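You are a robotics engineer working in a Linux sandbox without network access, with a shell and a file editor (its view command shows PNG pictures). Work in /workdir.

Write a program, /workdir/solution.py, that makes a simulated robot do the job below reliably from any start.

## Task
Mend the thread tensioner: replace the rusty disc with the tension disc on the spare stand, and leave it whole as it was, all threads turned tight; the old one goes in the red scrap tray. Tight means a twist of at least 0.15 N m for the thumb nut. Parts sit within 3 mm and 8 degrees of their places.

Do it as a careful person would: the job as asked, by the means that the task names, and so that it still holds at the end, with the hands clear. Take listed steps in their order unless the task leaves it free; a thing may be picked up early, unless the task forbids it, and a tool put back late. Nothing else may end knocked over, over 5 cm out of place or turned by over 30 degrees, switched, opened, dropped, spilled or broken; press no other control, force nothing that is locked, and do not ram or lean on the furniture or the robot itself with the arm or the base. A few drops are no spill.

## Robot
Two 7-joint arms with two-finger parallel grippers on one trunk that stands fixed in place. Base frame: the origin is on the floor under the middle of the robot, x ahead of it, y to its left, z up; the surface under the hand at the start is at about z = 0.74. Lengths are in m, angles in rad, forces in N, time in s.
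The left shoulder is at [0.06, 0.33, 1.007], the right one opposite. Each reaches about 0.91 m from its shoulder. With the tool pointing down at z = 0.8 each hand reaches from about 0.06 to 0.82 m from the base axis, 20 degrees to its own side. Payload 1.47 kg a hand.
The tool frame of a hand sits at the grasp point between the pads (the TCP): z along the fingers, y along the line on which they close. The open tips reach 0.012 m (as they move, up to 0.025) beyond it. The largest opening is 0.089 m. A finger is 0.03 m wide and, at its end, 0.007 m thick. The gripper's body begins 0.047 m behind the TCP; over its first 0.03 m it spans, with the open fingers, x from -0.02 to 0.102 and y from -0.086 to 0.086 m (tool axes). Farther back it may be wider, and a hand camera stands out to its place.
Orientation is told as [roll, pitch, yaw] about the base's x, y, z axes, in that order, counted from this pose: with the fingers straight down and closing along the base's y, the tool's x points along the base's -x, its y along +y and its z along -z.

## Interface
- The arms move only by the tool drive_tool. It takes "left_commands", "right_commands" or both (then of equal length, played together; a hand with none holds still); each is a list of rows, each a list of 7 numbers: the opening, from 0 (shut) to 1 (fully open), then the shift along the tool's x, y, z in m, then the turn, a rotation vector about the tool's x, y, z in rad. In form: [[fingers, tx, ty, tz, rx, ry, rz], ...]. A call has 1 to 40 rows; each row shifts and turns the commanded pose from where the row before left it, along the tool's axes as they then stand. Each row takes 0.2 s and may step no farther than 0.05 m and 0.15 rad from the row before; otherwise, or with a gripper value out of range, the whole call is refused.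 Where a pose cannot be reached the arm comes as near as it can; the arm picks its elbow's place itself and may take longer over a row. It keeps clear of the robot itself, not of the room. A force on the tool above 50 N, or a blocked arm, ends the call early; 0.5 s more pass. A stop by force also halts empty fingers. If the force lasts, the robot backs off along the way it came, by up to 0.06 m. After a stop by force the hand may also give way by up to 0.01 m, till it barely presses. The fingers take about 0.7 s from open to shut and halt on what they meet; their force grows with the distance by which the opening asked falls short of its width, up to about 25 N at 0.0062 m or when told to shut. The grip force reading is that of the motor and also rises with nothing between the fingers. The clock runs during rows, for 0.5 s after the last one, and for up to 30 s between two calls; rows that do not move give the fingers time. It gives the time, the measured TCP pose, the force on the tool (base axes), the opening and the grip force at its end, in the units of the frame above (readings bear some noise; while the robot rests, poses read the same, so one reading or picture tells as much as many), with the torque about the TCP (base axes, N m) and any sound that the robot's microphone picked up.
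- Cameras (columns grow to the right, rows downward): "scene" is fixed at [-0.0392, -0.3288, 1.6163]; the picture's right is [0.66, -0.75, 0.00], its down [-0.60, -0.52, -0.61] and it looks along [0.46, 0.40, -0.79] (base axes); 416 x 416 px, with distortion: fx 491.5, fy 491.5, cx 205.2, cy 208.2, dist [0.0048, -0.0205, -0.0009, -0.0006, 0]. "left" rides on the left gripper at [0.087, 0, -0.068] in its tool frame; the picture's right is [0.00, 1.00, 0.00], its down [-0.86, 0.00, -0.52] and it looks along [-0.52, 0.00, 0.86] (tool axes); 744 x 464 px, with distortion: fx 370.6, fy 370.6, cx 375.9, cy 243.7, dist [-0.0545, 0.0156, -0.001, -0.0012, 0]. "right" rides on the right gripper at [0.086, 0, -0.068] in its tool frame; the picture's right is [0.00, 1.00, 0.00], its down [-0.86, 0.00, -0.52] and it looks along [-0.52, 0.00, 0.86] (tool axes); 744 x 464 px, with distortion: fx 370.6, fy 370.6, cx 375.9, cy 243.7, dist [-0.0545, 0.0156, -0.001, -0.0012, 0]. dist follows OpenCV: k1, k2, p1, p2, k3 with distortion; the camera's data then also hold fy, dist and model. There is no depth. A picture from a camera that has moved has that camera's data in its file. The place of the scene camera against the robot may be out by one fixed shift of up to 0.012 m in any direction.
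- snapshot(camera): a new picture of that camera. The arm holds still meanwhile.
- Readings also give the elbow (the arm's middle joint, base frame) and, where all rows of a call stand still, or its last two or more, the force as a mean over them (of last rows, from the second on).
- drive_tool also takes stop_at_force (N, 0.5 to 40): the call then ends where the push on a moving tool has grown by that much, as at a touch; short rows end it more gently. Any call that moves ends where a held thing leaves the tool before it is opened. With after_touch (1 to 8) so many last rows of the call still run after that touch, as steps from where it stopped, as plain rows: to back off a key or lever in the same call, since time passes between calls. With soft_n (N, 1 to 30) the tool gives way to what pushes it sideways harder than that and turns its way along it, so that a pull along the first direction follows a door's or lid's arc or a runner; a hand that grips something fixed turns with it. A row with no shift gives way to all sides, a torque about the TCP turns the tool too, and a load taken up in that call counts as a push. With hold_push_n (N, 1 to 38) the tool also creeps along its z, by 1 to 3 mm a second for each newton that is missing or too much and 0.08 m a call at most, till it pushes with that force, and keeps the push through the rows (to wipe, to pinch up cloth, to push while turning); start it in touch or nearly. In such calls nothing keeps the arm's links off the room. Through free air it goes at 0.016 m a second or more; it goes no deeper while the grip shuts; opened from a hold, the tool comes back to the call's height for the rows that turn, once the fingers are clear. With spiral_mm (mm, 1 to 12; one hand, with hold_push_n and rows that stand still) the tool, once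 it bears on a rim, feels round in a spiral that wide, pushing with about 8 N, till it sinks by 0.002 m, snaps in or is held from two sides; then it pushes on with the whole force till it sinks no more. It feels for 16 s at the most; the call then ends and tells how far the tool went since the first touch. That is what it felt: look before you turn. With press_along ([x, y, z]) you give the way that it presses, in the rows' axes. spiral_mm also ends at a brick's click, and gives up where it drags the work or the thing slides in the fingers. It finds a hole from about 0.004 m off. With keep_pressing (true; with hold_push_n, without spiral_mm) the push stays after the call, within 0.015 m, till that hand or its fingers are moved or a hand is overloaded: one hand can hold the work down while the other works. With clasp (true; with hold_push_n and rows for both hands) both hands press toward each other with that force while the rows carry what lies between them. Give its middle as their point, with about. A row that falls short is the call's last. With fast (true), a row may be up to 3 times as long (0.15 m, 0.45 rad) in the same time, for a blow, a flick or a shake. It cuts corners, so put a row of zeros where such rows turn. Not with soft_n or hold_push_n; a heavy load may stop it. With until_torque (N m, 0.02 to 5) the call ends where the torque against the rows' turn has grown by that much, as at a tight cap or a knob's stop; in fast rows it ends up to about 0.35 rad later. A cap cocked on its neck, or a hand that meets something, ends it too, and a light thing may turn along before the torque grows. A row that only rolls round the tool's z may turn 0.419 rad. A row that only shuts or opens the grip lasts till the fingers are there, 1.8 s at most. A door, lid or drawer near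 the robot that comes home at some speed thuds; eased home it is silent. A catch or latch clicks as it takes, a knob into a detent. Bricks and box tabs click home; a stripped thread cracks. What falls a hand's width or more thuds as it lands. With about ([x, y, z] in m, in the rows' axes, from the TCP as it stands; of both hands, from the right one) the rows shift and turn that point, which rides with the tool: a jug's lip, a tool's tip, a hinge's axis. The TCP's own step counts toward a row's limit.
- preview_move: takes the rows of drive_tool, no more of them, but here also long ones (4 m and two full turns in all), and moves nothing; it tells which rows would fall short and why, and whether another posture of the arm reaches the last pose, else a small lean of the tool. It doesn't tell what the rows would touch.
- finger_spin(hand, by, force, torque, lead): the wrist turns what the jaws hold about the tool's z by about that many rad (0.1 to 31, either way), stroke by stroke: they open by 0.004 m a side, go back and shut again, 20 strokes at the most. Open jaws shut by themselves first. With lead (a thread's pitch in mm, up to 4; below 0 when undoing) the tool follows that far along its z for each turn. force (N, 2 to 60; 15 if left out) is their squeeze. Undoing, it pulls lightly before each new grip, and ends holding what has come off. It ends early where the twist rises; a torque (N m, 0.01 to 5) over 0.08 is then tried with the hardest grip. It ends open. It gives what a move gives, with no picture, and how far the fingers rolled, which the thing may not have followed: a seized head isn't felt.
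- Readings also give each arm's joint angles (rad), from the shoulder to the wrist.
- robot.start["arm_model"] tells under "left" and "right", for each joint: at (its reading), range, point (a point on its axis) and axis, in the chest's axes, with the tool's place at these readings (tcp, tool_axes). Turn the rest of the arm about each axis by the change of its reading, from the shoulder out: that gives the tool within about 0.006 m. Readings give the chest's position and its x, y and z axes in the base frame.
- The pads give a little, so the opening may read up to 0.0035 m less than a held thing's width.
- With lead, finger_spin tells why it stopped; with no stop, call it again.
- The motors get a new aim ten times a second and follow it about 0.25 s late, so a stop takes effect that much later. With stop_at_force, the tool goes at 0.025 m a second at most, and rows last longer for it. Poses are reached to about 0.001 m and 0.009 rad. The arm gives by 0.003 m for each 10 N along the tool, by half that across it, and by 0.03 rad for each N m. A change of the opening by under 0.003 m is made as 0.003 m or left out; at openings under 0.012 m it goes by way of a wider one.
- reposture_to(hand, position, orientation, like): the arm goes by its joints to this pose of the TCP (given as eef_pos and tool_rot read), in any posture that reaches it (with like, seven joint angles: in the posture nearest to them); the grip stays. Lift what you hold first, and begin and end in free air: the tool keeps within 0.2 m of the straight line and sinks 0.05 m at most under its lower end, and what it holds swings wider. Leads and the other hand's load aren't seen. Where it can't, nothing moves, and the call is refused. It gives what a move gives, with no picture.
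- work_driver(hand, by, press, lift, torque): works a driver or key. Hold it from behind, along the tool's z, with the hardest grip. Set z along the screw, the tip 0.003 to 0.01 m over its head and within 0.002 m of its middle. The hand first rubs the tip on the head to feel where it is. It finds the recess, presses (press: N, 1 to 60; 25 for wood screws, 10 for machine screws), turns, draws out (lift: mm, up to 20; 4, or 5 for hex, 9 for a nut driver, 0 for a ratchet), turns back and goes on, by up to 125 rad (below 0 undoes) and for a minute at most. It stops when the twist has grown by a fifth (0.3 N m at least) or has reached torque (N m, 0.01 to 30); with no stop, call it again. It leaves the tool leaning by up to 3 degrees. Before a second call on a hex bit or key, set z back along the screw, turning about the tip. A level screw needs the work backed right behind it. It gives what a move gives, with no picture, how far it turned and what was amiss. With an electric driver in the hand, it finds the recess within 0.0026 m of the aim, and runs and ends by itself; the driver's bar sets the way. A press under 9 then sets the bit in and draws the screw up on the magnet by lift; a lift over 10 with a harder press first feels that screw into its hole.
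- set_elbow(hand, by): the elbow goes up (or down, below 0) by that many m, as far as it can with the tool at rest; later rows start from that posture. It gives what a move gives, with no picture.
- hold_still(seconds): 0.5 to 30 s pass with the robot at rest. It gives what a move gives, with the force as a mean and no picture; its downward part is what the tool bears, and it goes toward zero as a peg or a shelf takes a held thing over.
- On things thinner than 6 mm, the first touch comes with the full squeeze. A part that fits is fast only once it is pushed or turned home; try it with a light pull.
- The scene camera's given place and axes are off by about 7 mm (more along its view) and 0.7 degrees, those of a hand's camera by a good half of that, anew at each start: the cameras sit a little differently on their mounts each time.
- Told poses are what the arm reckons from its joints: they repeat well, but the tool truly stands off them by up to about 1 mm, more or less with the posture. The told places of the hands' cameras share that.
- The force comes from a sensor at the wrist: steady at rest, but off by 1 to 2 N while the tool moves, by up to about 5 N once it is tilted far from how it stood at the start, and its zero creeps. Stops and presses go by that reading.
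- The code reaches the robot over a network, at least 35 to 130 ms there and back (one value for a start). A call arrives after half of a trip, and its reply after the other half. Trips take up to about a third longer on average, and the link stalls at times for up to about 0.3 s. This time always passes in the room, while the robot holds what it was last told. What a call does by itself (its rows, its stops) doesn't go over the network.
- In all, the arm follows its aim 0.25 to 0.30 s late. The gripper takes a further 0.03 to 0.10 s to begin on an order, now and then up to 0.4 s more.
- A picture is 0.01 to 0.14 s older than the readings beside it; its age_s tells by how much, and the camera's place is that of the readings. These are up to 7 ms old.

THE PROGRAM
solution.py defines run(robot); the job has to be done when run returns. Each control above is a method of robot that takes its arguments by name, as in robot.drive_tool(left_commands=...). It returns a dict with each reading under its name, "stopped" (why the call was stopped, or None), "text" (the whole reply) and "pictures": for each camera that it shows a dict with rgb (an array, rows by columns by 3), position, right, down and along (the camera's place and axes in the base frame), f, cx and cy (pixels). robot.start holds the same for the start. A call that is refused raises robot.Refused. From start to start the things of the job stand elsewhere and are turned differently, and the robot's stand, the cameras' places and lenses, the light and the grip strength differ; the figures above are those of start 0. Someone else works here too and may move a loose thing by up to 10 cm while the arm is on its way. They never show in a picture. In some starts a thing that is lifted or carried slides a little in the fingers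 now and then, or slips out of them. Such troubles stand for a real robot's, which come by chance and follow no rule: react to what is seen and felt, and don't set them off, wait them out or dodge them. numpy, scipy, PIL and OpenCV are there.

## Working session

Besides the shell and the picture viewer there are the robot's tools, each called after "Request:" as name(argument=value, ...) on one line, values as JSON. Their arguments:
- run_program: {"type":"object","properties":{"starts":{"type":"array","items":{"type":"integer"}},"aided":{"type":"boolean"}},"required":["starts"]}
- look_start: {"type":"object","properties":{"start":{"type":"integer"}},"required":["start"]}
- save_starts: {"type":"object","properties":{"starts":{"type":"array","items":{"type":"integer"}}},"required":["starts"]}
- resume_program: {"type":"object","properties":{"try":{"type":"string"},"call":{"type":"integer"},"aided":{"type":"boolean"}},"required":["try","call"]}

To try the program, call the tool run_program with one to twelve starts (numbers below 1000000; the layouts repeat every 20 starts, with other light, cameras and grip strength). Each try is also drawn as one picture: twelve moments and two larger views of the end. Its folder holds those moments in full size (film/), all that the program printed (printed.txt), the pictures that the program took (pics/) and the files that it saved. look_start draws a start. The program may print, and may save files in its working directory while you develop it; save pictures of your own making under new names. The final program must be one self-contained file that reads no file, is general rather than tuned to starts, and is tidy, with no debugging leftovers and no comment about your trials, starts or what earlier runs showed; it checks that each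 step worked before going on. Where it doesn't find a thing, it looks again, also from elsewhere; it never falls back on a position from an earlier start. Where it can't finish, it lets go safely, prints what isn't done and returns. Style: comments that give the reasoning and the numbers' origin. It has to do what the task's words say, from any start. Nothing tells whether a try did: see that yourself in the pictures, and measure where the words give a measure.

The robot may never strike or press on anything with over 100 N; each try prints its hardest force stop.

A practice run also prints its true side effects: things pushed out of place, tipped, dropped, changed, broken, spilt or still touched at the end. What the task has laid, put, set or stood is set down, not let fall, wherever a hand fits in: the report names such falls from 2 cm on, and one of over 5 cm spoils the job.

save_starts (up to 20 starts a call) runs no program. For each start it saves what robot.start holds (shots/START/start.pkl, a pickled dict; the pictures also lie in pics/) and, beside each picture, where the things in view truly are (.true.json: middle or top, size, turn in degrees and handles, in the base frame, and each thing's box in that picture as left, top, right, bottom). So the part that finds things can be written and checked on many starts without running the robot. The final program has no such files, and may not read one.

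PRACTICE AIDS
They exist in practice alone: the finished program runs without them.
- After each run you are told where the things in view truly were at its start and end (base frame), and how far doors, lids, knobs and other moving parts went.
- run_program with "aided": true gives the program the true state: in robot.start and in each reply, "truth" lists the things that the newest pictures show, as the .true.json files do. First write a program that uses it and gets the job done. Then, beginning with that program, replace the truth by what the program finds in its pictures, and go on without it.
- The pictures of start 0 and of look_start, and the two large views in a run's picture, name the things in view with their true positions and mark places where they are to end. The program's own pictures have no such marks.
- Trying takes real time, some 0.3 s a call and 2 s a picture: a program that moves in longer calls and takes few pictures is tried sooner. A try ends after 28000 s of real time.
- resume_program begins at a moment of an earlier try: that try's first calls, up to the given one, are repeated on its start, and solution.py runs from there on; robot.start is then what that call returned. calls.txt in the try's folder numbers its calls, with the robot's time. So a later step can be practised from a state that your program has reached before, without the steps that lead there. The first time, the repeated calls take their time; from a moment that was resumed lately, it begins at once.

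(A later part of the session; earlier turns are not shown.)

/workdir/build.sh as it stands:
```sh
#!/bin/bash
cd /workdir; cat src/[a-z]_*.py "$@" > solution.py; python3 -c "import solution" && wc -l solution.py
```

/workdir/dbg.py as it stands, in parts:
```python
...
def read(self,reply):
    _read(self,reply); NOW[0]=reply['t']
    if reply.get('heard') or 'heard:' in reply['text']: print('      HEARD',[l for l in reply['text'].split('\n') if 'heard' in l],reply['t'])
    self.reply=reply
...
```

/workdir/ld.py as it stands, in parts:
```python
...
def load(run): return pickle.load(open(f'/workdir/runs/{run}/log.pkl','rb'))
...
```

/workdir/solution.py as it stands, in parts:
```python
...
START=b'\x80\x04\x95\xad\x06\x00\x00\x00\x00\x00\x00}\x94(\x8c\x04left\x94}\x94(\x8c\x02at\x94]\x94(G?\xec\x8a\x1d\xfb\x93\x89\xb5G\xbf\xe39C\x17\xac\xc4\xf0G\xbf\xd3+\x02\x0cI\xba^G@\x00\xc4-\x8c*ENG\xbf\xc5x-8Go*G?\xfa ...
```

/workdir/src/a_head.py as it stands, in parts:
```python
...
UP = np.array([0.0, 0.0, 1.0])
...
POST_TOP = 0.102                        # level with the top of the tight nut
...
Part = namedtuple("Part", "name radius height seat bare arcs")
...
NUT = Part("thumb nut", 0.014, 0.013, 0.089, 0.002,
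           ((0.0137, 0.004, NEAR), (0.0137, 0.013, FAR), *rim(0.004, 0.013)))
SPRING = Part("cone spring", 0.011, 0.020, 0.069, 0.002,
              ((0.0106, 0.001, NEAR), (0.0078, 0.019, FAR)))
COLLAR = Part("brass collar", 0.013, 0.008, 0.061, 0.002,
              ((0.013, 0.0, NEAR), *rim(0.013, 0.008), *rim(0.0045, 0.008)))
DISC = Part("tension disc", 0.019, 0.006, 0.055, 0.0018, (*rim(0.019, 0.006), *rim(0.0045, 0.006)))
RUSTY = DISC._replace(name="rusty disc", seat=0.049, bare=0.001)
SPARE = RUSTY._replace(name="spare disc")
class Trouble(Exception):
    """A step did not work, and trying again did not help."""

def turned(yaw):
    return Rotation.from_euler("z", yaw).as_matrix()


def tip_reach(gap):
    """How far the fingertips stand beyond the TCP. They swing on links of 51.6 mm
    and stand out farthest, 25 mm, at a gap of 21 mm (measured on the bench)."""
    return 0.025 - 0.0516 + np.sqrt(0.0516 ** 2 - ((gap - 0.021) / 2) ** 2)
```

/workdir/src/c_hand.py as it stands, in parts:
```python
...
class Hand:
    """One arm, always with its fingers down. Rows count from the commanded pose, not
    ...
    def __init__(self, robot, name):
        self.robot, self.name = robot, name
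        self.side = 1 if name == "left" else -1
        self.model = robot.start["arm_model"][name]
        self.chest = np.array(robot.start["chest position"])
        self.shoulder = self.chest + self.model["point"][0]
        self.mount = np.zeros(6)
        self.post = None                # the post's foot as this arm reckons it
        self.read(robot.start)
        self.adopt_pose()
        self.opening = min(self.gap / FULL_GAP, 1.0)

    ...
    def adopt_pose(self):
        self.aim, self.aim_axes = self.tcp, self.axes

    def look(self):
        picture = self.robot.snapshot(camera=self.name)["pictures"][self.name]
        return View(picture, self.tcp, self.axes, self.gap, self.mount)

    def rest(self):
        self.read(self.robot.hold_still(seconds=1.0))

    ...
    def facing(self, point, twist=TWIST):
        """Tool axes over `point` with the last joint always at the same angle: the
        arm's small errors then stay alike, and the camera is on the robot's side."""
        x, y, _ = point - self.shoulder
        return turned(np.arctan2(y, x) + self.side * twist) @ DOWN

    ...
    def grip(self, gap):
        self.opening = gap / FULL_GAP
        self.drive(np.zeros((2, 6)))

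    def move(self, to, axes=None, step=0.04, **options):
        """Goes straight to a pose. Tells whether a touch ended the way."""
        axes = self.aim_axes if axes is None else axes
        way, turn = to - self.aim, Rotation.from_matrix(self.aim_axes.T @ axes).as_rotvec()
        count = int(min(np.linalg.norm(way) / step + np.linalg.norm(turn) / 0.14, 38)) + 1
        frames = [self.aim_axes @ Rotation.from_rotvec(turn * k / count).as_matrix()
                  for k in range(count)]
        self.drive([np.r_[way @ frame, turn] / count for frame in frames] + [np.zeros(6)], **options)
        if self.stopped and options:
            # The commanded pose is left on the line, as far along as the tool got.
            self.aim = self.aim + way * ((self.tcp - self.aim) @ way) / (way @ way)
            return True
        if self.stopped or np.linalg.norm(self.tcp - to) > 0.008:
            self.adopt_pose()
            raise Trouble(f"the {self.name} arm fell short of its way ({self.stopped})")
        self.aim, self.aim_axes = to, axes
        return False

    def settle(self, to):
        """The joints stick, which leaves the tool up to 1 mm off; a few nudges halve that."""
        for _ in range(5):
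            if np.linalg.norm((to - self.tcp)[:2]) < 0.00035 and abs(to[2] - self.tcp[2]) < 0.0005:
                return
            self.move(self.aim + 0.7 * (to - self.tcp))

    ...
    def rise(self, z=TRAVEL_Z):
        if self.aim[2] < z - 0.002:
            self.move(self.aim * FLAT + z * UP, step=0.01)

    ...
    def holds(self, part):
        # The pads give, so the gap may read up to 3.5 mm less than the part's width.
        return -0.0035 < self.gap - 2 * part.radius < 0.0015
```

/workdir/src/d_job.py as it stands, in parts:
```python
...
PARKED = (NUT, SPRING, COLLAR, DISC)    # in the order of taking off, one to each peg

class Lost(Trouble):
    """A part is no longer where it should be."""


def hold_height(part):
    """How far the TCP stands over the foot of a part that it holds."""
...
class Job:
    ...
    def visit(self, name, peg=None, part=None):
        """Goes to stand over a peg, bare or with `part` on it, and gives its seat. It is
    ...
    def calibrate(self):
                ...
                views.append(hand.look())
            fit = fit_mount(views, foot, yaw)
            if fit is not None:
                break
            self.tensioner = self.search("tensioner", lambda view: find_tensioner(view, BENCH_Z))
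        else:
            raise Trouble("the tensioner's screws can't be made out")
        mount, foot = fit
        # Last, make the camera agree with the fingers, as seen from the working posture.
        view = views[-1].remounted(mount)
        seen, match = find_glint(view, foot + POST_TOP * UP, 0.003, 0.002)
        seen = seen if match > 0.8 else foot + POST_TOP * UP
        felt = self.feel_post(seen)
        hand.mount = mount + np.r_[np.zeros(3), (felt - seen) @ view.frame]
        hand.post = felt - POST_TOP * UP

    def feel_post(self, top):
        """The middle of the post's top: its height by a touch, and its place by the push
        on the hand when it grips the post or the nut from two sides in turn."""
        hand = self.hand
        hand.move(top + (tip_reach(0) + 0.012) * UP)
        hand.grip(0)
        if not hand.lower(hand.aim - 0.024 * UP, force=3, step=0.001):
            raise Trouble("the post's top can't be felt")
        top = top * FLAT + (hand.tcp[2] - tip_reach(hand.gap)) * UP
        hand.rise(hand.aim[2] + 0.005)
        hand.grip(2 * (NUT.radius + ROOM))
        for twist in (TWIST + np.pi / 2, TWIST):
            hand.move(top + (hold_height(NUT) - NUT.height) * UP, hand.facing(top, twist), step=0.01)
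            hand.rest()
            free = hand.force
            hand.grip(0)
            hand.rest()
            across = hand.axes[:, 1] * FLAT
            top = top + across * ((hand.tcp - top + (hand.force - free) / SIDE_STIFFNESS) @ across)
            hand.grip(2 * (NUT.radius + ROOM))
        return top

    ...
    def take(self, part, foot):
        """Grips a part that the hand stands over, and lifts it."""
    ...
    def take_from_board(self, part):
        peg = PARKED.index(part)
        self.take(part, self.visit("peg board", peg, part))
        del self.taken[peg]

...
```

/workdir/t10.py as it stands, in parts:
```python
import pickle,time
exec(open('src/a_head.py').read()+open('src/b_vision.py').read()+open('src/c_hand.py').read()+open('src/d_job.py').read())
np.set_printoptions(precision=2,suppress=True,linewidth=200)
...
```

View /workdir/pics/a.png

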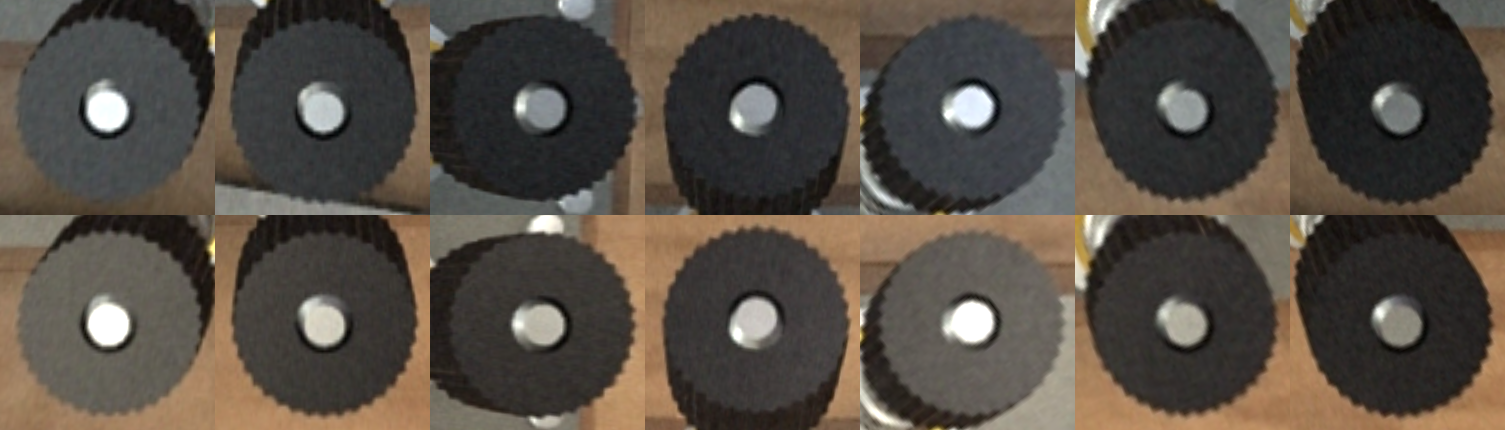

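```bash
cd /workdir && cat > e1.py <<'E'

import pickle
np.set_printoptions(precision=1, suppress=True, linewidth=220)
def run(robot):
    st=pickle.loads(START); robot.start.setdefault('arm_model',st)
    h=Hand(robot,'left'); h.opening=0.052/0.089
    print('start',h.tcp*1000,h.gap,h.force)
    h.look()
    P=np.array([0.4799,0.1105,0.74]); ax=h.facing(P)
    for bare,dy in [(1.8,0),(1.8,-0.5),(1.8,1),(1.2,0),(1.2,1.5),(1.2,-1.5),(0.6,0),(0.6,1.5),(0.6,-1.5),(0.0,0),(-0.6,0),(2.4,0)]:
        at=P+(0.055+bare/1000+tip_reach(0.038))*UP+ax[:,1]*dy/1000
        h.move(at+0.008*UP,ax); h.move(at,step=0.004); h.settle(at); a=h.tcp
        h.grip(0); b=h.tcp; g=h.gap; f=h.force
        msg=''
        if h.holds(DISC):
            h.move(h.aim+0.004*UP,step=0.002); r=robot.snapshot(camera='left')
            msg=[(t['name'][:5],t['centre'][2],t['tilt']) for t in r['truth'] if 'disc' in t['name'] and t['centre'][2]>0.78]
            h.move(h.aim-0.004*UP,step=0.002)
        else: h.look()
        print(bare,dy,(a-at)*1000,(b-at)*1000,g,f,msg)
        h.grip(0.052)
E
python3 - <<'E'
import pickle
st=pickle.load(open('/workdir/shots/0/start.pkl','rb'))
open('/workdir/e1.py','a').write('START='+repr(pickle.dumps(st['arm_model']))+'\n')
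E
cat src/a_head.py src/b_vision.py src/c_hand.py e1.py > solution.py
```

```text
(no output)
```

Request:
resume_program(try="008_start0", call=136, aided=true)

```text
start 0: the program ran to its end; ended at 481 s after 128 calls; force stops 0; side effects: none; picture: runs/010_start0/film.png
truly, at the start (base frame, m): tension disc middle [0.584, -0.088, 0.764], turned -65.0 degrees; tension disc middle [0.48, 0.11, 0.798], turned -90.0 degrees; brass collar middle [0.48, 0.11, 0.805], turned -90.0 degrees; cone spring middle [0.48, 0.11, 0.819], turned -90.0 degrees; thumb nut middle [0.48, 0.11, 0.835], turned -90.0 degrees; rusty disc middle [0.48, 0.11, 0.792], turned -90.0 degrees; red scrap tray top [0.345, -0.193, 0.744], turned -85.0 degrees; scrap tray middle [0.345, -0.193, 0.755], turned -85.0 degrees; spare stand middle [0.575, -0.092, 0.754], turned -65.0 degrees; peg board middle [0.48, 0.36, 0.754], turned -90.0 degrees
truly, at the end (base frame, m): tension disc middle [0.584, -0.088, 0.764], turned -65.0 degrees; tension disc middle [0.48, 0.11, 0.798], turned -81.0 degrees; brass collar middle [0.519, 0.361, 0.765], turned -58.0 degrees; cone spring middle [0.438, 0.401, 0.771], turned -51.0 degrees; thumb nut middle [0.52, 0.292, 0.767], turned 115.0 degrees; rusty disc middle [0.48, 0.11, 0.792], turned -90.0 degrees; red scrap tray top [0.345, -0.193, 0.744], turned -85.0 degrees; spare stand middle [0.575, -0.092, 0.754], turned -65.0 degrees; leaflet middle [0.701, 0.223, 0.873], turned -99.0 degrees; peg board middle [0.48, 0.361, 0.754], turned -90.0 degrees; scrap tray middle [0.345, -0.193, 0.755], turned -85.0 degrees
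start [479.8 110.4 821.3] 0.0515 [-0.4  0.1  0.1]
1.8 0 [-0.2  0.2  0.3] [-1.4  6.1  5.1] 0.0212 [-9.9 12.2 14.4] 
1.8 -0.5 [ 0.1  0.6 -0.1] [-0.3  0.2 -0.1] 0.0374 [-0.4  0.1  0.3] [('tensi', 0.802, 0), ('rusty', 0.792, 0)]
1.8 1 [0.2 0.9 0.1] [-0.4  3.5  4.1] 0.0259 [-7.5  8.8 11.5] 
1.2 0 [ 0.2 -0.2 -0.5] [ 0.2 -0.2 -0.4] 0.0371 [-0.1  0.   0.7] [('tensi', 0.802, 1), ('rusty', 0.792, 0)]
1.2 1.5 [-0.1  0.2 -0.3] [ 0.7 -1.1  0. ] 0.0367 [ 1.5 -2.1  0.8] [('tensi', 0.801, 0), ('rusty', 0.792, 0)]
1.2 -1.5 [ 0.2 -0.1 -0.4] [ 0.1  0.3 -0.4] 0.0367 [-0.9  1.   0.6] [('tensi', 0.802, 0), ('rusty', 0.792, 0)]
0.6 0 [-0.1  0.3  0.3] [0.  0.1 0.3] 0.0367 [-0.4 -0.1  0.2] [('tensi', 0.801, 0), ('rusty', 0.792, 0)]
0.6 1.5 [-0.3 -0.2 -0.3] [ 0.7 -1.   0.7] 0.0367 [ 0.9 -2.2  1.8] [('tensi', 0.8, 1), ('rusty', 0.792, 0)]
0.6 -1.5 [ 0.1 -0.5  0.2] [-0.1  0.3  0.2] 0.0367 [-0.6  0.  -0.2] [('tensi', 0.801, 0), ('rusty', 0.792, 0)]
0.0 0 [ 0.  -0.4  0.1] [-0.5  0.1  0.1] 0.0367 [-0.1 -1.5  0.2] [('tensi', 0.802, 0), ('rusty', 0.792, 0)]
-0.6 0 [-0.9 -0.2  0.2] [-0.8 -0.2  0.4] 0.0367 [-0.6 -0.4  0.5] [('tensi', 0.802, 0), ('rusty', 0.792, 0)]
2.4 0 [0.5 0.2 0.5] [1.3 0.  3.9] 0.0076 [-0.3  0.   1.2]
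```

```bash
cd /workdir && sed -i 's/in \[(1.8,0).*\]:/in [(-0.5,0),(-1,0),(-1,1),(-1.5,0),(-1.5,-1),(-2,0),(-2,1),(-2.5,0),(-3,0),(-3.5,0),(-4,0)]:/' e1.py && cat src/a_head.py src/b_vision.py src/c_hand.py e1.py > solution.py
```

```text
(no output)
```

Request:
resume_program(try="008_start0", call=136, aided=true)

```text
start 0: the program ran to its end; ended at 455 s after 101 calls; force stops 0; side effects: none; picture: runs/011_start0/film.png
truly, at the start (base frame, m): tension disc middle [0.584, -0.088, 0.764], turned -65.0 degrees; tension disc middle [0.48, 0.11, 0.798], turned -90.0 degrees; brass collar middle [0.48, 0.11, 0.805], turned -90.0 degrees; cone spring middle [0.48, 0.11, 0.819], turned -90.0 degrees; thumb nut middle [0.48, 0.11, 0.835], turned -90.0 degrees; rusty disc middle [0.48, 0.11, 0.792], turned -90.0 degrees; red scrap tray top [0.345, -0.193, 0.744], turned -85.0 degrees; scrap tray middle [0.345, -0.193, 0.755], turned -85.0 degrees; spare stand middle [0.575, -0.092, 0.754], turned -65.0 degrees; peg board middle [0.48, 0.36, 0.754], turned -90.0 degrees
truly, at the end (base frame, m): tension disc middle [0.584, -0.088, 0.764], turned -65.0 degrees; tension disc middle [0.48, 0.11, 0.798], turned -83.0 degrees; brass collar middle [0.519, 0.361, 0.765], turned -58.0 degrees; cone spring middle [0.438, 0.401, 0.771], turned -51.0 degrees; thumb nut middle [0.52, 0.292, 0.767], turned 115.0 degrees; rusty disc middle [0.48, 0.11, 0.792], turned -81.0 degrees; red scrap tray top [0.345, -0.193, 0.744], turned -85.0 degrees; spare stand middle [0.575, -0.092, 0.754], turned -65.0 degrees; leaflet middle [0.701, 0.223, 0.873], turned -99.0 degrees; peg board middle [0.48, 0.361, 0.754], turned -90.0 degrees;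 scrap tray middle [0.345, -0.193, 0.755], turned -85.0 degrees
start [479.8 110.4 821.3] 0.0515 [-0.4  0.1  0.1]
-0.5 0 [-0.3 -0.1  0.3] [-0.3 -0.1  0.5] 0.0374 [-0.6  0.   0.3] [('tensi', 0.801, 1), ('rusty', 0.792, 0)]
-1 0 [-0.2 -0.1  0.3] [ 0.1 -0.3  0.5] 0.0374 [-0.8  0.   2.2] [('tensi', 0.801, 0), ('rusty', 0.792, 0)]
-1 1 [-0.1 -0.2 -0.2] [ 0.3 -0.9  0.2] 0.0374 [ 1.6 -2.6  0.1] [('tensi', 0.801, 0), ('rusty', 0.792, 0)]
-1.5 0 [0.  0.2 0.4] [-0.5 -0.3  0.4] 0.0374 [-0.8  0.   0.3] [('tensi', 0.801, 1), ('rusty', 0.792, 0)]
-1.5 -1 [ 0.1  0.9 -0.3] [ 0.2  0.8 -0.1] 0.0371 [-0.6  0.3 -0.1] [('tensi', 0.801, 0), ('rusty', 0.792, 0)]
-2 0 [ 0.1 -0.3 -0.2] [-0.5 -0.2  0.9] 0.0371 [ 0.5 -1.   2.6] [('tensi', 0.801, 0), ('rusty', 0.792, 0)]
-2 1 [ 0.   0.1 -0.5] [ 0.3 -0.8 -0.1] 0.0367 [-0.1 -1.1  1. ] [('tensi', 0.801, 0), ('rusty', 0.792, 0)]
-2.5 0 [-0.3  0.1 -0.3] [-0.1 -0.1  0.1] 0.0367 [-0.2 -0.7  0.5] [('tensi', 0.802, 0), ('rusty', 0.792, 0)]
-3 0 [0.6 0.1 0.5] [-0.3 -0.7  0.6] 0.0367 [-1.  -0.2  0.1] [('tensi', 0.801, 1), ('rusty', 0.792, 0)]
-3.5 0 [-0.1 -0.1 -0.1] [0.7 0.4 0.1] 0.0367 [-0.3  0.   0.5] [('tensi', 0.802, 1), ('rusty', 0.796, 1)]
-4 0 [ 0.1 -0.3  0.2] [-0.1  0.   0.6] 0.0367 [-1.3  0.5  2.6] [('tensi', 0.801, 0), ('rusty', 0.795, 0)]
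```

```bash
cd /workdir && python3 - <<'E'
p='src/a_head.py'; s=open(p).read()
s=s.replace('''0.020, 0.069, 0.002,''','''0.020, 0.069, 0.0012,''').replace('''0.008, 0.061, 0.002,''','''0.008, 0.061, 0.0012,''')
s=s.replace('''DISC = Part("tension disc", 0.019, 0.006, 0.055, 0.0018,''','''# The pads end 2 mm short of the tips: a disc comes alone for a `bare` of -2.8 to 1.7 mm.
DISC = Part("tension disc", 0.019, 0.006, 0.055, -0.0006,''').replace(", seat=0.049, bare=0.001)",", seat=0.049)")
s=s.replace('''def turned(yaw):''','''class Lost(Trouble):
    """A part is no longer where it should be."""


def turned(yaw):''')
open(p,'w').write(s)
p='src/d_job.py'; s=open(p).read()
s=s.replace('''class Lost(Trouble):
    """A part is no longer where it should be."""


''','')
a=s.index("        # Last, make the camera agree"); b=s.index("    def feel_post")
s=s[:a]+'''        hand.post = self.feel_post(foot + POST_TOP * UP) - POST_TOP * UP
        # Pictures can't tell a higher bench from a lower camera; the touch does.
        hand.mount = mount + np.r_[np.zeros(3), (hand.post - foot) * UP @ views[-1].frame]

'''+s[b:]
s=s.replace('''        self.take(part, self.visit("peg board", peg, part))
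        del self.taken[peg]''','''        self.take(part, self.visit("peg board", peg, part))
        self.taken.pop(peg, None)''')
open(p,'w').write(s)
p='src/c_hand.py'; s=open(p).read()
s=s.replace('''        if self.stopped and options:
            # The''','''        if self.stopped and options and "left the tool" not in self.stopped:
            # The''')
s=s.replace('''        if self.stopped or np.linalg.norm(self.tcp - to) > 0.008:
            self.adopt_pose()
            raise Trouble(f"the {self.name} arm fell short of its way ({self.stopped})")
        self.aim, self.aim_axes = to, axes
        return False
''','''        self.arrive(to, axes)
        return False

    def arrive(self, to, axes):
        self.aim, self.aim_axes = to, axes
        if self.stopped or np.linalg.norm(self.tcp - to) > 0.008:
            self.adopt_pose()
            if "left the tool" in self.stopped:
                raise Lost("it slipped out of the fingers")
            raise Trouble(f"the {self.name} arm fell short of its way ({self.stopped})")
''')
s=s.replace('''        self.aim, self.aim_axes = to, axes
        if self.stopped or np.linalg.norm(self.tcp - to) > 0.008:
            self.adopt_pose()
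            raise Trouble(f"the {self.name} arm fell short of its way ({self.stopped})")

    def tool_at''','''        self.arrive(to, axes)

    def tool_at''')
s=s.replace("return -0.0035 < self.gap - 2 * part.radius < 0.0015","return -0.0045 < self.gap - 2 * part.radius < 0.002")
open(p,'w').write(s)
E
cat > stub.py <<'E'

def shift(self, part, take, put):
    for _ in range(4):
        try:
            take(part); put(part); return
        except Lost as e:
            h=self.hand; at=h.tcp; g=h.gap
            h.rest(); h.rest()
            ts=[]
            for cam in ('scene','left','right'):
                ts+=[(tuple(t['centre']),t['tilt']) for t in h.robot.snapshot(camera=cam).get('truth') or [] if t['name']==part.name.replace('spare','tension')]
            print('FALLEN',part.name,e,'tcp',at*1000,g,set(ts))
            h.grip(0.06); h.rise(); h.look()
            src=h.post if take==self.take_from_post else self.places['spare stand'] if take==self.take_from_stand else self.places['peg board'][PARKED.index(part)]
            if not any(np.linalg.norm((c-src)[:2])<0.004 for c,_ in ts) or part is NUT and take==self.take_from_post: raise Trouble('fell away')
Job.shift=shift
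E
./build.sh dbg.py stub.py
```

```text
857 solution.py
```

Request:
run_program(starts=[0,1,2,3,4,5,6,7,8,9,10,13], aided=true)

```text
start 0: the program ran to its end; ended at 789 s after 328 calls; force stops 0; side effects: none; picture: runs/012_start0/film.png
truly, at the start (base frame, m): tension disc middle [0.584, -0.088, 0.764], turned -65.0 degrees; tension disc middle [0.48, 0.11, 0.798], turned -90.0 degrees; brass collar middle [0.48, 0.11, 0.805], turned -90.0 degrees; cone spring middle [0.48, 0.11, 0.819], turned -90.0 degrees; thumb nut middle [0.48, 0.11, 0.835], turned -90.0 degrees; rusty disc middle [0.48, 0.11, 0.792], turned -90.0 degrees; red scrap tray top [0.345, -0.193, 0.744], turned -85.0 degrees; scrap tray middle [0.345, -0.193, 0.755], turned -85.0 degrees; spare stand middle [0.575, -0.092, 0.754], turned -65.0 degrees; peg board middle [0.48, 0.36, 0.754], turned -90.0 degrees
truly, at the end (base frame, m): tension disc middle [0.479, 0.109, 0.792], turned -50.0 degrees; tension disc middle [0.481, 0.11, 0.798], turned -89.0 degrees; brass collar middle [0.48, 0.11, 0.805], turned -89.0 degrees; cone spring middle [0.479, 0.11, 0.819], turned -88.0 degrees; thumb nut middle [0.48, 0.11, 0.835], turned 72.0 degrees; rusty disc middle [0.342, -0.197, 0.747], turned -122.0 degrees; red scrap tray top [0.345, -0.193, 0.744], turned -85.0 degrees; leaflet middle [0.701, 0.223, 0.873], turned -99.0 degrees; spare stand middle [0.575, -0.092, 0.754], turned -65.0 degrees; peg board middle [0.48, 0.36, 0.754], turned -90.0 degrees; scrap tray middle [0.345, -0.193, 0.755], turned -85.0 degrees
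   #53 visit outline [-0.4 -0.1] 0.73 ('true-seen', array([0. , 0.3, 0.1]), 'tilt', 0)
      #54 visit outline [-0.3 -0. ] 0.68 ('true-seen', array([0.3, 0.4, 0.1]), 'tilt', 0)
        #55 check_grasp outline [0.1 0. ] 0.65 ('true-seen', array([-0.1,  0. , -0.2]), 'tilt', 0)
    check_grasp brass collar (array([-0.3, -0. , 26.6]), 0.0256)
put_on_post brass collar t=549
        #56 check_grasp outline [-0.3 -0.2] 0.64 ('true-seen', array([0.1, 0.3, 0.4]), 'tilt', 0)
    check_grasp brass collar (array([-0.6, -0. , 26.6]), 0.0256)
      lower False [ 0.3 -0.3  0.2] [-0.4 -0.1  0.1]
      lower True [1.3 0.  3.5] [-0.1 -0.2  0.6]
      #57 let_go outline [-0.3 -0.1] 0.58 ('true-seen', array([ 0.1, -0.3,  0.1]), 'tilt', 0)
take_from_board cone spring t=564
      #58 visit outline [ 0.7 -0.7] 0.82 ('true-seen', array([-0.2,  0.2,  0.1]), 'tilt', 0)
      #59 visit outline [-0.1  0.2] 0.82 ('true-seen', array([-0.1,  0. ,  0.1]), 'tilt', 0)
        #60 check_grasp outline [-1.2 -0.3] 0.72 ('true-seen', array([ 1.6,  0.1, -0.5]), 'tilt', 0)
    check_grasp cone spring (array([-0.6, -0. , 26.2]), 0.0194)
put_on_post cone spring t=584
        #61 check_grasp outline [-0.3 -0.1] 0.71 ('true-seen', array([ 1.2, -0.3, -0.2]), 'tilt', 0)
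    check_grasp cone spring (array([-0.9, -0. , 26.2]), 0.0194)
      lower False [ 0.2  0.4 -0.4] [0.1 0.  0.1]
      lower True [0.9 0.1 3.2] [ 0.  -0.2  0.5]
      #62 let_go outline [0.6 0. ] 0.68 ('true-seen', array([ 0.1, -0.1,  0.1]), 'tilt', 0)
take_from_board thumb nut t=602
      #63 visit outline [-0.2 -0.5] 0.68 ('true-seen', array([0.4, 0.2, 0.6]), 'tilt', 0)
      #64 visit outline [ 0.3 -0.2] 0.67 ('true-seen', array([0. , 0.4, 0.6]), 'tilt', 0)
        #65 check_grasp outline [-0.8 -0.1] 0.76 ('true-seen', array([ 0.2, -0.1,  0.1]), 'tilt', 0)
    check_grasp thumb nut (array([-0.6,  0. , 26.6]), 0.0277)
put_on_post thumb nut t=621
        #66 check_grasp outline [ 0.1 -0.2] 0.75 ('true-seen', array([ 0.2,  0.1, -0.3]), 'tilt', 0)
    check_grasp thumb nut (array([-0.5,  0. , 26.6]), 0.0277)
      lower False [ 0.1 -0.  -0.1] [0.2 0.  0.4]
      lower True [ 0.3 -0.4  4.3] [ 0.2 -0.6  0.5]
  spin  (array([479.3, 109.7, 859.4]), 0.041, 16.232, '')
  spin  (array([479.4, 109.6, 857.1]), 0.041, 15.708, '')
  spin  (array([479.5, 109.7, 856. ]), 0.041, 5.428, 'the twist at the wrist rose to the torque asked for')
      #67 let_go outline [ 0.9 -0.4] 0.81 ('true-seen', array([-0.8, -0.1,  0.6]), 'tilt', 0)
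END t=789 pics=68

start 1: the program ran to its end; ended at 371 s after 143 calls; force stops 0; side effects: none; picture: runs/012_start1/film.png
truly, at the start (base frame, m): tension disc middle [0.603, 0.053, 0.764], turned -103.0 degrees; tension disc middle [0.58, 0.21, 0.798], turned -90.0 degrees; brass collar middle [0.58, 0.21, 0.805], turned -90.0 degrees; cone spring middle [0.58, 0.21, 0.819], turned -90.0 degrees; thumb nut middle [0.58, 0.21, 0.835], turned -90.0 degrees; rusty disc middle [0.58, 0.21, 0.792], turned -90.0 degrees; red scrap tray top [0.515, -0.128, 0.744], turned -117.0 degrees; scrap tray middle [0.515, -0.128, 0.755], turned -117.0 degrees; spare stand middle [0.594, 0.056, 0.754], turned -103.0 degrees; peg board middle [0.58, 0.46, 0.754], turned -90.0 degrees
truly, at the end (base frame, m): tension disc middle [0.603, 0.053, 0.764], turned -103.0 degrees; tension disc middle [0.621, 0.53, 0.764], turned -57.0 degrees; brass collar middle [0.62, 0.46, 0.765], turned -64.0 degrees; cone spring middle [0.54, 0.499, 0.771], turned -57.0 degrees; thumb nut middle [0.619, 0.389, 0.767], turned 103.0 degrees; rusty disc middle [0.58, 0.21, 0.792], turned -90.0 degrees; red scrap tray top [0.515, -0.128, 0.744], turned -117.0 degrees; peg board middle [0.58, 0.46, 0.754], turned -90.0 degrees
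 t=245
      #12 pin [5.3 0.1] 0.89
      #13 pin [0.1 0.3] 0.81
        #14 check_grasp outline [-1.   0.4] 0.72 ('true-seen', array([ 0.7,  0.7, -1.3]), 'tilt', 0)
    check_grasp thumb nut (array([-2.1,  0. , 26.9]), 0.0268)
      lower False [-0.2  0.2 -0.4] [ 0.1 -0.3 -0.7]
      lower True [0.4 0.2 2.1] [-0.3  0.3  0. ]
      #15 let_go outline [ 1.  -0.4] 0.69 ('true-seen', array([-1.3,  1.7, -0. ]), 'tilt', 0)
take_from_post cone spring t=265
        #16 check_grasp outline [-0.5  0.3] 0.70 ('true-seen', array([-0.8,  1.1,  0.9]), 'tilt', 0)
    check_grasp cone spring (array([ 0.1,  0. , 26.7]), 0.0203)
put_on_board cone spring t=276
      #17 pin [5.4 1.1] 0.86
      #18 pin [ 0.2 -0.7] 0.81
        #19 check_grasp outline [-0.1  0.4] 0.65 ('true-seen', array([-1.1,  0.5,  0.6]), 'tilt', 0)
    check_grasp cone spring (array([-0.1,  0. , 26.7]), 0.0203)
      lower False [-0.5  0.3 -0.7] [-0.1  0.  -0.4]
      lower True [-0.   0.2  4.1] [ 0.3 -0.2 -0.6]
      #20 let_go outline [ 0.5 -0.1] 0.85 ('true-seen', array([-1.3,  0.5,  0.5]), 'tilt', 0)
take_from_post brass collar t=296
        #21 check_grasp outline [0.1 0.4] 0.66 ('true-seen', array([-1.5,  1. ,  1.1]), 'tilt', 0)
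    check_grasp brass collar (array([-0.3,  0. , 25.6]), 0.0255)
put_on_board brass collar t=308
      #22 pin [4.9 1. ] 0.89
      #23 pin [ 0.6 -0.9] 0.82
        #24 check_grasp outline [0.3 0.3] 0.69 ('true-seen', array([-2. ,  0.3,  0.9]), 'tilt', 0)
    check_grasp brass collar (array([ 0. ,  0. , 25.6]), 0.0255)
      lower False [ 0.1 -0.6 -0.4] [-0.1  0.1 -0.6]
      lower True [ 0.7 -0.5  4.3] [-0.1  0.2 -0.4]
      #25 let_go outline [-0.4 -0.2] 0.77 ('true-seen', array([-1.6,  1.1,  0.5]), 'tilt', 0)
take_from_post tension disc t=328
        #26 check_grasp outline [-0.3  0.2] 0.57 ('true-seen', array([-1.3,  0.8,  0.6]), 'tilt', 0)
    check_grasp tension disc (array([-0.2,  0. , 23.6]), 0.0377)
put_on_board tension disc t=346
      #27 pin [5.7 0.1] 0.86
      #28 pin [ 0.2 -0.5] 0.71
        #29 check_grasp outline [0.2 0.5] 0.54 ('true-seen', array([-1.7,  0.4,  0.3]), 'tilt', 0)
    check_grasp tension disc (array([-0. ,  0. , 23.6]), 0.0377)
      lower False [-0.1 -0.7 -0.5] [ 0.4  0.5 -0.7]
      lower True [ 0.5 -0.7  3.8] [0.4 0.  0. ]
      #30 let_go outline [-0.2 -0.3] 0.86 ('true-seen', array([-2.6,  0.5,  0.5]), 'tilt', 0)
  !! calibrate  Refused it found no way there; nothing moved
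Not done: it found no way there; nothing moved
END t=371 pics=31

start 2: the program ran to its end; ended at 842 s after 358 calls; force stops 0; side effects: none; picture: runs/012_start2/film.png
truly, at the start (base frame, m): tension disc middle [0.538, -0.086, 0.764], turned -59.0 degrees; tension disc middle [0.43, 0.11, 0.798], turned -90.0 degrees; brass collar middle [0.43, 0.11, 0.805], turned -90.0 degrees; cone spring middle [0.43, 0.11, 0.819], turned -90.0 degrees; thumb nut middle [0.43, 0.11, 0.835], turned -90.0 degrees; rusty disc middle [0.43, 0.11, 0.792], turned -90.0 degrees; red scrap tray top [0.353, -0.123, 0.744], turned -121.0 degrees; scrap tray middle [0.353, -0.123, 0.755], turned -121.0 degrees; spare stand middle [0.53, -0.091, 0.754], turned -59.0 degrees; peg board middle [0.43, 0.36, 0.754], turned -90.0 degrees
truly, at the end (base frame, m): tension disc middle [0.43, 0.11, 0.792], turned -37.0 degrees; tension disc middle [0.43, 0.11, 0.798], turned -84.0 degrees; brass collar middle [0.43, 0.11, 0.805], turned -88.0 degrees; cone spring middle [0.43, 0.11, 0.819], turned -92.0 degrees; thumb nut middle [0.43, 0.11, 0.835], turned 75.0 degrees; spare stand middle [0.53, -0.091, 0.754], turned -59.0 degrees; peg board middle [0.431, 0.361, 0.754], turned -90.0 degrees; leaflet middle [0.721, 0.153, 0.873], turned -89.0 degrees
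3.5 -1.1] 0.71 ('true-seen', array([ 0.4, -0.7,  0.8]), 'tilt', 0)
      #59 visit outline [-0.3  0.4] 0.63 ('true-seen', array([ 0.7, -1.1,  0.8]), 'tilt', 0)
        #60 check_grasp outline [-0.1  0.1] 0.63 ('true-seen', array([ 0.8, -0.2,  0.6]), 'tilt', 0)
    check_grasp brass collar (array([-0.1, -0. , 26.3]), 0.0255)
put_on_post brass collar t=587
        #61 check_grasp outline [-0.  -0.3] 0.66 ('true-seen', array([ 0.8, -0.7,  1.1]), 'tilt', 0)
    check_grasp brass collar (array([-0.1, -0. , 26.3]), 0.0255)
      lower False [-0.3 -0.5 -0.1] [-0.5  0.3 -0.8]
      lower True [0.  0.  3.7] [ 0.  -0.4  0.4]
      #62 let_go outline [0.5 0.1] 0.60 ('true-seen', array([ 0.6, -0.9,  0.8]), 'tilt', 0)
take_from_board cone spring t=608
      #63 visit outline [-0.4 -1.3] 0.79 ('true-seen', array([-0.2, -0.9,  0.8]), 'tilt', 0)
      #64 visit outline [-0.8  0.1] 0.77 ('true-seen', array([ 0.6, -1. ,  0.8]), 'tilt', 0)
        #65 check_grasp outline [-0.3  0.2] 0.74 ('true-seen', array([ 1.2, -0.3,  0.5]), 'tilt', 0)
    check_grasp cone spring (array([-0.7, -0. , 25.8]), 0.0195)
put_on_post cone spring t=624
        #66 check_grasp outline [0.4 0. ] 0.65 ('true-seen', array([ 0.8, -0.8,  0.6]), 'tilt', 0)
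    check_grasp cone spring (array([-0.3, -0. , 25.8]), 0.0195)
      lower False [-0.3  0.  -0.1] [-0.5  0.  -0.3]
      lower True [ 0.3 -0.1  3.9] [-0.2  0.4 -0.1]
      #67 let_go outline [ 0.1 -0.2] 0.63 ('true-seen', array([ 1. , -0.6,  0.8]), 'tilt', 0)
take_from_board thumb nut t=637
      #68 visit outline [-4.9 -0.6] 0.66 ('true-seen', array([ 0.1, -0.6,  1.3]), 'tilt', 0)
      #69 visit outline [-0.2 -0. ] 0.71 ('true-seen', array([ 0.3, -0.6,  1.3]), 'tilt', 0)
        #70 check_grasp outline [0.1 0. ] 0.72 ('true-seen', array([ 0.2, -0.6,  1.1]), 'tilt', 0)
    check_grasp thumb nut (array([-0.6,  0. , 26. ]), 0.0273)
put_on_post thumb nut t=659
        #71 check_grasp outline [-0.  -0.2] 0.80 ('true-seen', array([ 0.9, -0.6,  0.5]), 'tilt', 0)
    check_grasp thumb nut (array([-0.7,  0. , 26. ]), 0.0273)
      lower False [ 0.4 -0.1 -0.5] [-0.3 -0.2 -0.3]
      lower True [ 0.2 -0.8  4.3] [-0.1 -0.3 -0.4]
  spin  (array([430.7, 110.5, 860.1]), 0.0411, 16.057, '')
  spin  (array([430.9, 110.6, 855.5]), 0.0411, 15.708, '')
  spin  (array([431.1, 110.9, 854.2]), 0.0411, 5.376, 'the twist at the wrist rose to the torque asked for')
      #72 let_go outline [1.6 0.1] 0.80 ('true-seen', array([-0.2, -0.1,  1.3]), 'tilt', 0)
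END t=842 pics=73

start 3: the program ran to its end; ended at 294 s after 87 calls; force stops 0; side effects: none; picture: runs/012_start3/film.png
truly, at the start (base frame, m): tension disc middle [0.489, -0.027, 0.764], turned -97.0 degrees; tension disc middle [0.43, 0.21, 0.798], turned -90.0 degrees; brass collar middle [0.43, 0.21, 0.805], turned -90.0 degrees; cone spring middle [0.43, 0.21, 0.819], turned -90.0 degrees; thumb nut middle [0.43, 0.21, 0.835], turned -90.0 degrees; rusty disc middle [0.43, 0.21, 0.792], turned -90.0 degrees; red scrap tray top [0.289, -0.09, 0.744], turned -84.0 degrees; peg board middle [0.43, 0.46, 0.754], turned -90.0 degrees; spare stand middle [0.48, -0.025, 0.754], turned -97.0 degrees; scrap tray middle [0.289, -0.09, 0.755], turned -84.0 degrees; leaflet middle [0.717, 0.109, 0.873], turned -80.0 degrees
truly, at the end (base frame, m): tension disc middle [0.489, -0.027, 0.764], turned -97.0 degrees; tension disc middle [0.43, 0.21, 0.798], turned -90.0 degrees; brass collar middle [0.43, 0.21, 0.805], turned -90.0 degrees; cone spring middle [0.43, 0.21, 0.819], turned -90.0 degrees; thumb nut middle [0.467, 0.395, 0.768], turned 109.0 degrees; rusty disc middle [0.43, 0.21, 0.792], turned -90.0 degrees; red scrap tray top [0.289, -0.09, 0.744], turned -84.0 degrees; peg board middle [0.429, 0.464, 0.754], turned -91.0 degrees; leaflet middle [0.717, 0.109, 0.873], turned -80.0 degrees; spare stand middle [0.48, -0.025, 0.754], turned -97.0 degrees
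      lower True [ 0.2  0.2 12.5] [-0.1  0.2  0.8]
  feel_post  [-0.  -0.4  0.5]
calibrate  ('left', array([-5.5, -6.4,  0.5,  4.8, -1.1, -2.2]), array([430.1, 209.7, 740.5]))
survey peg board [468.3 389.1 740.5]
survey scrap tray [291.6 -89.7 740.5]
survey spare stand [488.4 -26.7 740.5]
take_from_post thumb nut t=60
  spin  (array([429.9, 210.1, 860.6]), 0.0421, -17.453, '')
  spin  (array([430.1, 210.1, 865.3]), 0.0421, -15.708, '')
  spin  (array([430.2, 210.4, 870.9]), 0.0281, -6.458, 'it has come off its thread and is still held')
      #11 check_grasp outline [3.3 0.6] 0.74 ('true-seen', array([-3. , -0.7,  3.1]), 'tilt', 0)
  check_grasp thumb nut (array([ 2.9,  0. , 26.9]), 0.0281)
put_on_board thumb nut t=246
      #12 pin [1.8 1.2] 0.88
      #13 pin [ 0.4 -0.4] 0.80
        #14 check_grasp outline [-0.5  0.3] 0.68 ('true-seen', array([-2. , -0.5,  3.4]), 'tilt', 0)
    check_grasp thumb nut (array([ 2.5,  0. , 26.9]), 0.0281)
      lower False [-0.3 -0.8  0.1] [0.1 0.2 0.1]
      lower True [-0.4 -1.3 13.1] [-0.2  0.   0.8]
    feel_for_hole  (array([469.9, 392.4, 791.2]), ['the left tool went since the first touch: [-0.0019, 0.0005, -0.006]', 'stopped in row 3 (left hand): it sank and bears again, or is held from'])
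      lower True [0.8 0.  6.9] [-0.1 -0.2  0. ]
    feel_for_hole  (array([467.8, 395.8, 785.9]), ['the left tool went since the first touch: [-0.0028, 0.0034, -0.0054]'])
      lower True [-0.3  0.   1.5] [-0.4 -0.1  1.9]
      #15 let_go outline [-3.1  4.6] 0.52 ('true-seen', array([ 0.5,  0.9, -0. ]), 'tilt', 0)
    !! let_go thumb nut Lost the thumb nut doesn't sit in its place
  !! put_on_board thumb nut Lost the thumb nut doesn't sit in its place
FALLEN thumb nut the thumb nut doesn't sit in its place tcp [467.8 395.3 890.5] 0.0421 {((0.467, 0.395, 0.768), 0)}
Not done: fell away
END t=294 pics=17

start 4: the program ran to its end; ended at 287 s after 84 calls; force stops 0; side effects: none; picture: runs/012_start4/film.png
truly, at the start (base frame, m): tension disc middle [0.451, 0.016, 0.764], turned -90.0 degrees; tension disc middle [0.48, 0.16, 0.798], turned -90.0 degrees; brass collar middle [0.48, 0.16, 0.805], turned -90.0 degrees; cone spring middle [0.48, 0.16, 0.819], turned -90.0 degrees; thumb nut middle [0.48, 0.16, 0.835], turned -90.0 degrees; rusty disc middle [0.48, 0.16, 0.792], turned -90.0 degrees; red scrap tray top [0.366, -0.149, 0.744], turned -97.0 degrees; scrap tray middle [0.366, -0.149, 0.755], turned -97.0 degrees; leaflet middle [0.731, 0.219, 0.873], turned -89.0 degrees; peg board middle [0.48, 0.41, 0.754], turned -90.0 degrees; spare stand middle [0.441, 0.016, 0.754], turned -90.0 degrees
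truly, at the end (base frame, m): tension disc middle [0.451, 0.016, 0.764], turned -90.0 degrees; tension disc middle [0.48, 0.16, 0.798], turned -90.0 degrees; brass collar middle [0.48, 0.16, 0.805], turned -90.0 degrees; cone spring middle [0.48, 0.16, 0.819], turned -90.0 degrees; thumb nut middle [0.519, 0.335, 0.768], turned 116.0 degrees; rusty disc middle [0.48, 0.16, 0.792], turned -90.0 degrees; red scrap tray top [0.366, -0.149, 0.744], turned -97.0 degrees; peg board middle [0.482, 0.407, 0.754], turned -91.0 degrees; leaflet middle [0.731, 0.219, 0.873], turned -89.0 degrees; spare stand middle [0.441, 0.016, 0.754], turned -90.0 degrees
      lower True [ 0.1 -0.  12.4] [-0.1  0.2  0.4]
  feel_post  [0.3 0.1 0.4]
calibrate  ('left', array([-3.7,  8.8, -8. ,  1.6, -1.2, -7.3]), array([480.2, 160.2, 740.4]))
survey peg board [519.6 338.3 740.4]
survey scrap tray [ 367.8 -147.4  740.4]
survey spare stand [451.9  16.7 740.4]
take_from_post thumb nut t=58
  spin  (array([480.4, 160.1, 860.6]), 0.0421, -17.453, '')
  spin  (array([480. , 160.3, 865. ]), 0.0421, -15.708, '')
  spin  (array([480. , 160. , 870.6]), 0.0281, -6.283, 'it has come off its thread and is still held')
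      #12 check_grasp outline [2.1 0.1] 0.78 ('true-seen', array([-2.9, -0.7,  3. ]), 'tilt', 0)
  check_grasp thumb nut (array([ 2.2,  0. , 26.9]), 0.0281)
put_on_board thumb nut t=237
      #13 pin [0.6 2.1] 0.90
      #14 pin [ 0.2 -0.6] 0.85
        #15 check_grasp outline [0.  0.1] 0.69 ('true-seen', array([-1.8, -0.4,  2.8]), 'tilt', 0)
    check_grasp thumb nut (array([ 2.2,  0. , 26.9]), 0.0281)
      lower False [-0.5 -0.2 -0.1] [ 0.2  0.2 -0.3]
      lower True [-0.9  0.7 12.9] [-0.1  0.1  0.1]
    feel_for_hole  (array([521.2, 340.6, 791.1]), ['the left tool went since the first touch: [-0.0006, -0.0015, -0.0062]', 'stopped in row 3 (left hand): it sank and bears again, or is held from'])
      lower True [ 0.2 -0.1  6.8] [0.  0.1 0.2]
    feel_for_hole  (array([521.6, 336.1, 781.4]), ['the left tool went since the first touch: [-0.0006, -0.0041, -0.0093]'])
      lower True [-2.3  0.  -2.7] [0.5 0.7 1.2]
      #16 let_go outline [ 3.9 -1. ] 0.68 ('true-seen', array([ 0.8, -0.8, -0.1]), 'tilt', 0)
    !! let_go thumb nut Lost the thumb nut doesn't sit in its place
  !! put_on_board thumb nut Lost the thumb nut doesn't sit in its place
FALLEN thumb nut the thumb nut doesn't sit in its place tcp [519.6 336.  890.8] 0.0417 {((0.519, 0.335, 0.768), 0)}
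Not done: fell away
END t=287 pics=18

start 5: the program ran to its end; ended at 765 s after 290 calls; force stops 0; side effects: none; picture: runs/012_start5/film.png
truly, at the start (base frame, m): tension disc middle [0.491, -0.028, 0.764], turned -91.0 degrees; tension disc middle [0.43, 0.16, 0.798], turned -90.0 degrees; brass collar middle [0.43, 0.16, 0.805], turned -90.0 degrees; cone spring middle [0.43, 0.16, 0.819], turned -90.0 degrees; thumb nut middle [0.43, 0.16, 0.835], turned -90.0 degrees; rusty disc middle [0.43, 0.16, 0.792], turned -90.0 degrees; red scrap tray top [0.365, -0.176, 0.744], turned -86.0 degrees; spare stand middle [0.481, -0.027, 0.754], turned -91.0 degrees; scrap tray middle [0.365, -0.176, 0.755], turned -86.0 degrees; peg board middle [0.43, 0.41, 0.754], turned -90.0 degrees
truly, at the end (base frame, m): tension disc middle [0.43, 0.16, 0.792], turned -77.0 degrees; tension disc middle [0.431, 0.159, 0.798], turned -90.0 degrees; brass collar middle [0.431, 0.16, 0.805], turned -90.0 degrees; cone spring middle [0.43, 0.16, 0.819], turned -85.0 degrees; thumb nut middle [0.43, 0.16, 0.835], turned 74.0 degrees; rusty disc middle [0.366, -0.176, 0.747], turned -123.0 degrees; red scrap tray top [0.365, -0.176, 0.744], turned -86.0 degrees; spare stand middle [0.481, -0.027, 0.754], turned -91.0 degrees; peg board middle [0.43, 0.41, 0.754], turned -90.0 degrees; leaflet middle [0.74, 0.08, 0.873], turned -93.0 degrees; scrap tray middle [0.365, -0.176, 0.755], turned -86.0 degrees
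   #45 visit outline [-0.5 -0.1] 0.75 ('true-seen', array([ 0.1, -0.3,  0.5]), 'tilt', 0)
      #46 visit outline [-0.2 -0.3] 0.65 ('true-seen', array([ 0.4, -0. ,  0.5]), 'tilt', 0)
        #47 check_grasp outline [-0.3 -0.1] 0.62 ('true-seen', array([ 0.5, -0.1,  0.5]), 'tilt', 0)
    check_grasp brass collar (array([-0.4,  0. , 26.7]), 0.026)
put_on_post brass collar t=505
        #48 check_grasp outline [0.3 0.1] 0.65 ('true-seen', array([ 0.9, -0.3, -0. ]), 'tilt', 1)
    check_grasp brass collar (array([-0.1,  0. , 26.7]), 0.026)
      lower False [-0.2 -0.4  0.1] [ 0.2 -0.1  0.1]
      lower True [ 0.5 -0.5  3.8] [0.1 0.1 0.4]
      #49 let_go outline [-0.9 -0.4] 0.58 ('true-seen', array([ 0.1, -0. ,  0.5]), 'tilt', 0)
take_from_board cone spring t=527
      #50 visit outline [ 0.9 -0.3] 0.81 ('true-seen', array([ 1.2, -0. ,  0.5]), 'tilt', 0)
      #51 visit outline [-0.2  0. ] 0.78 ('true-seen', array([ 1.4, -0.1,  0.5]), 'tilt', 0)
        #52 check_grasp outline [-0.4 -0.3] 0.74 ('true-seen', array([ 1.6, -0.4,  0.5]), 'tilt', 0)
    check_grasp cone spring (array([-1.2,  0. , 25.6]), 0.0196)
put_on_post cone spring t=549
        #53 check_grasp outline [0.5 0.2] 0.71 ('true-seen', array([ 0.9, -0.2,  0.5]), 'tilt', 0)
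    check_grasp cone spring (array([-0.7,  0. , 25.6]), 0.0196)
      lower False [-0.1  0.  -0.2] [ 0.5  0.1 -0.1]
      lower True [ 0.6 -0.1  3.8] [0.2 0.2 0.3]
      #54 let_go outline [-0.6 -0.1] 0.72 ('true-seen', array([0.8, 0.2, 0.5]), 'tilt', 0)
take_from_board thumb nut t=565
      #55 visit outline [-0.8 -0.7] 0.69 ('true-seen', array([0.5, 0.4, 1. ]), 'tilt', 0)
      #56 visit outline [-0.2 -0.3] 0.71 ('true-seen', array([0.7, 0.6, 1. ]), 'tilt', 0)
        #57 check_grasp outline [0.4 0. ] 0.72 ('true-seen', array([0.8, 0.4, 0.8]), 'tilt', 0)
    check_grasp thumb nut (array([ 0.2,  0. , 27. ]), 0.0281)
put_on_post thumb nut t=582
        #58 check_grasp outline [-0.1  0.3] 0.78 ('true-seen', array([ 0.4, -0.6,  1. ]), 'tilt', 0)
    check_grasp thumb nut (array([ 0.1,  0. , 27. ]), 0.0281)
      lower False [ 0.  -0.3 -0. ] [0.2 0.1 0. ]
      lower True [0.3 0.2 4.5] [ 0.4 -0.1  0.2]
  spin  (array([430. , 159.8, 860.8]), 0.042, 16.057, '')
  spin  (array([430.6, 160. , 858.1]), 0.042, 15.708, '')
  spin  (array([430.7, 160. , 857.2]), 0.0423, 6.318, 'the twist at the wrist rose to the torque asked for')
      #59 let_go outline [ 0.6 -0. ] 0.81 ('true-seen', array([-0.8,  0.1,  1. ]), 'tilt', 0)
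END t=765 pics=60

start 6: the program ran to its end; ended at 613 s after 304 calls; force stops 0; side effects: none; picture: runs/012_start6/film.png
truly, at the start (base frame, m): tension disc middle [0.41, 0.073, 0.764], turned -78.0 degrees; tension disc middle [0.43, 0.21, 0.798], turned -90.0 degrees; brass collar middle [0.43, 0.21, 0.805], turned -90.0 degrees; cone spring middle [0.43, 0.21, 0.819], turned -90.0 degrees; thumb nut middle [0.43, 0.21, 0.835], turned -90.0 degrees; rusty disc middle [0.43, 0.21, 0.792], turned -90.0 degrees; red scrap tray top [0.464, -0.136, 0.744], turned -70.0 degrees; scrap tray middle [0.464, -0.136, 0.755], turned -70.0 degrees; spare stand middle [0.4, 0.07, 0.754], turned -78.0 degrees; peg board middle [0.43, 0.46, 0.754], turned -90.0 degrees; leaflet middle [0.746, 0.175, 0.873], turned -91.0 degrees
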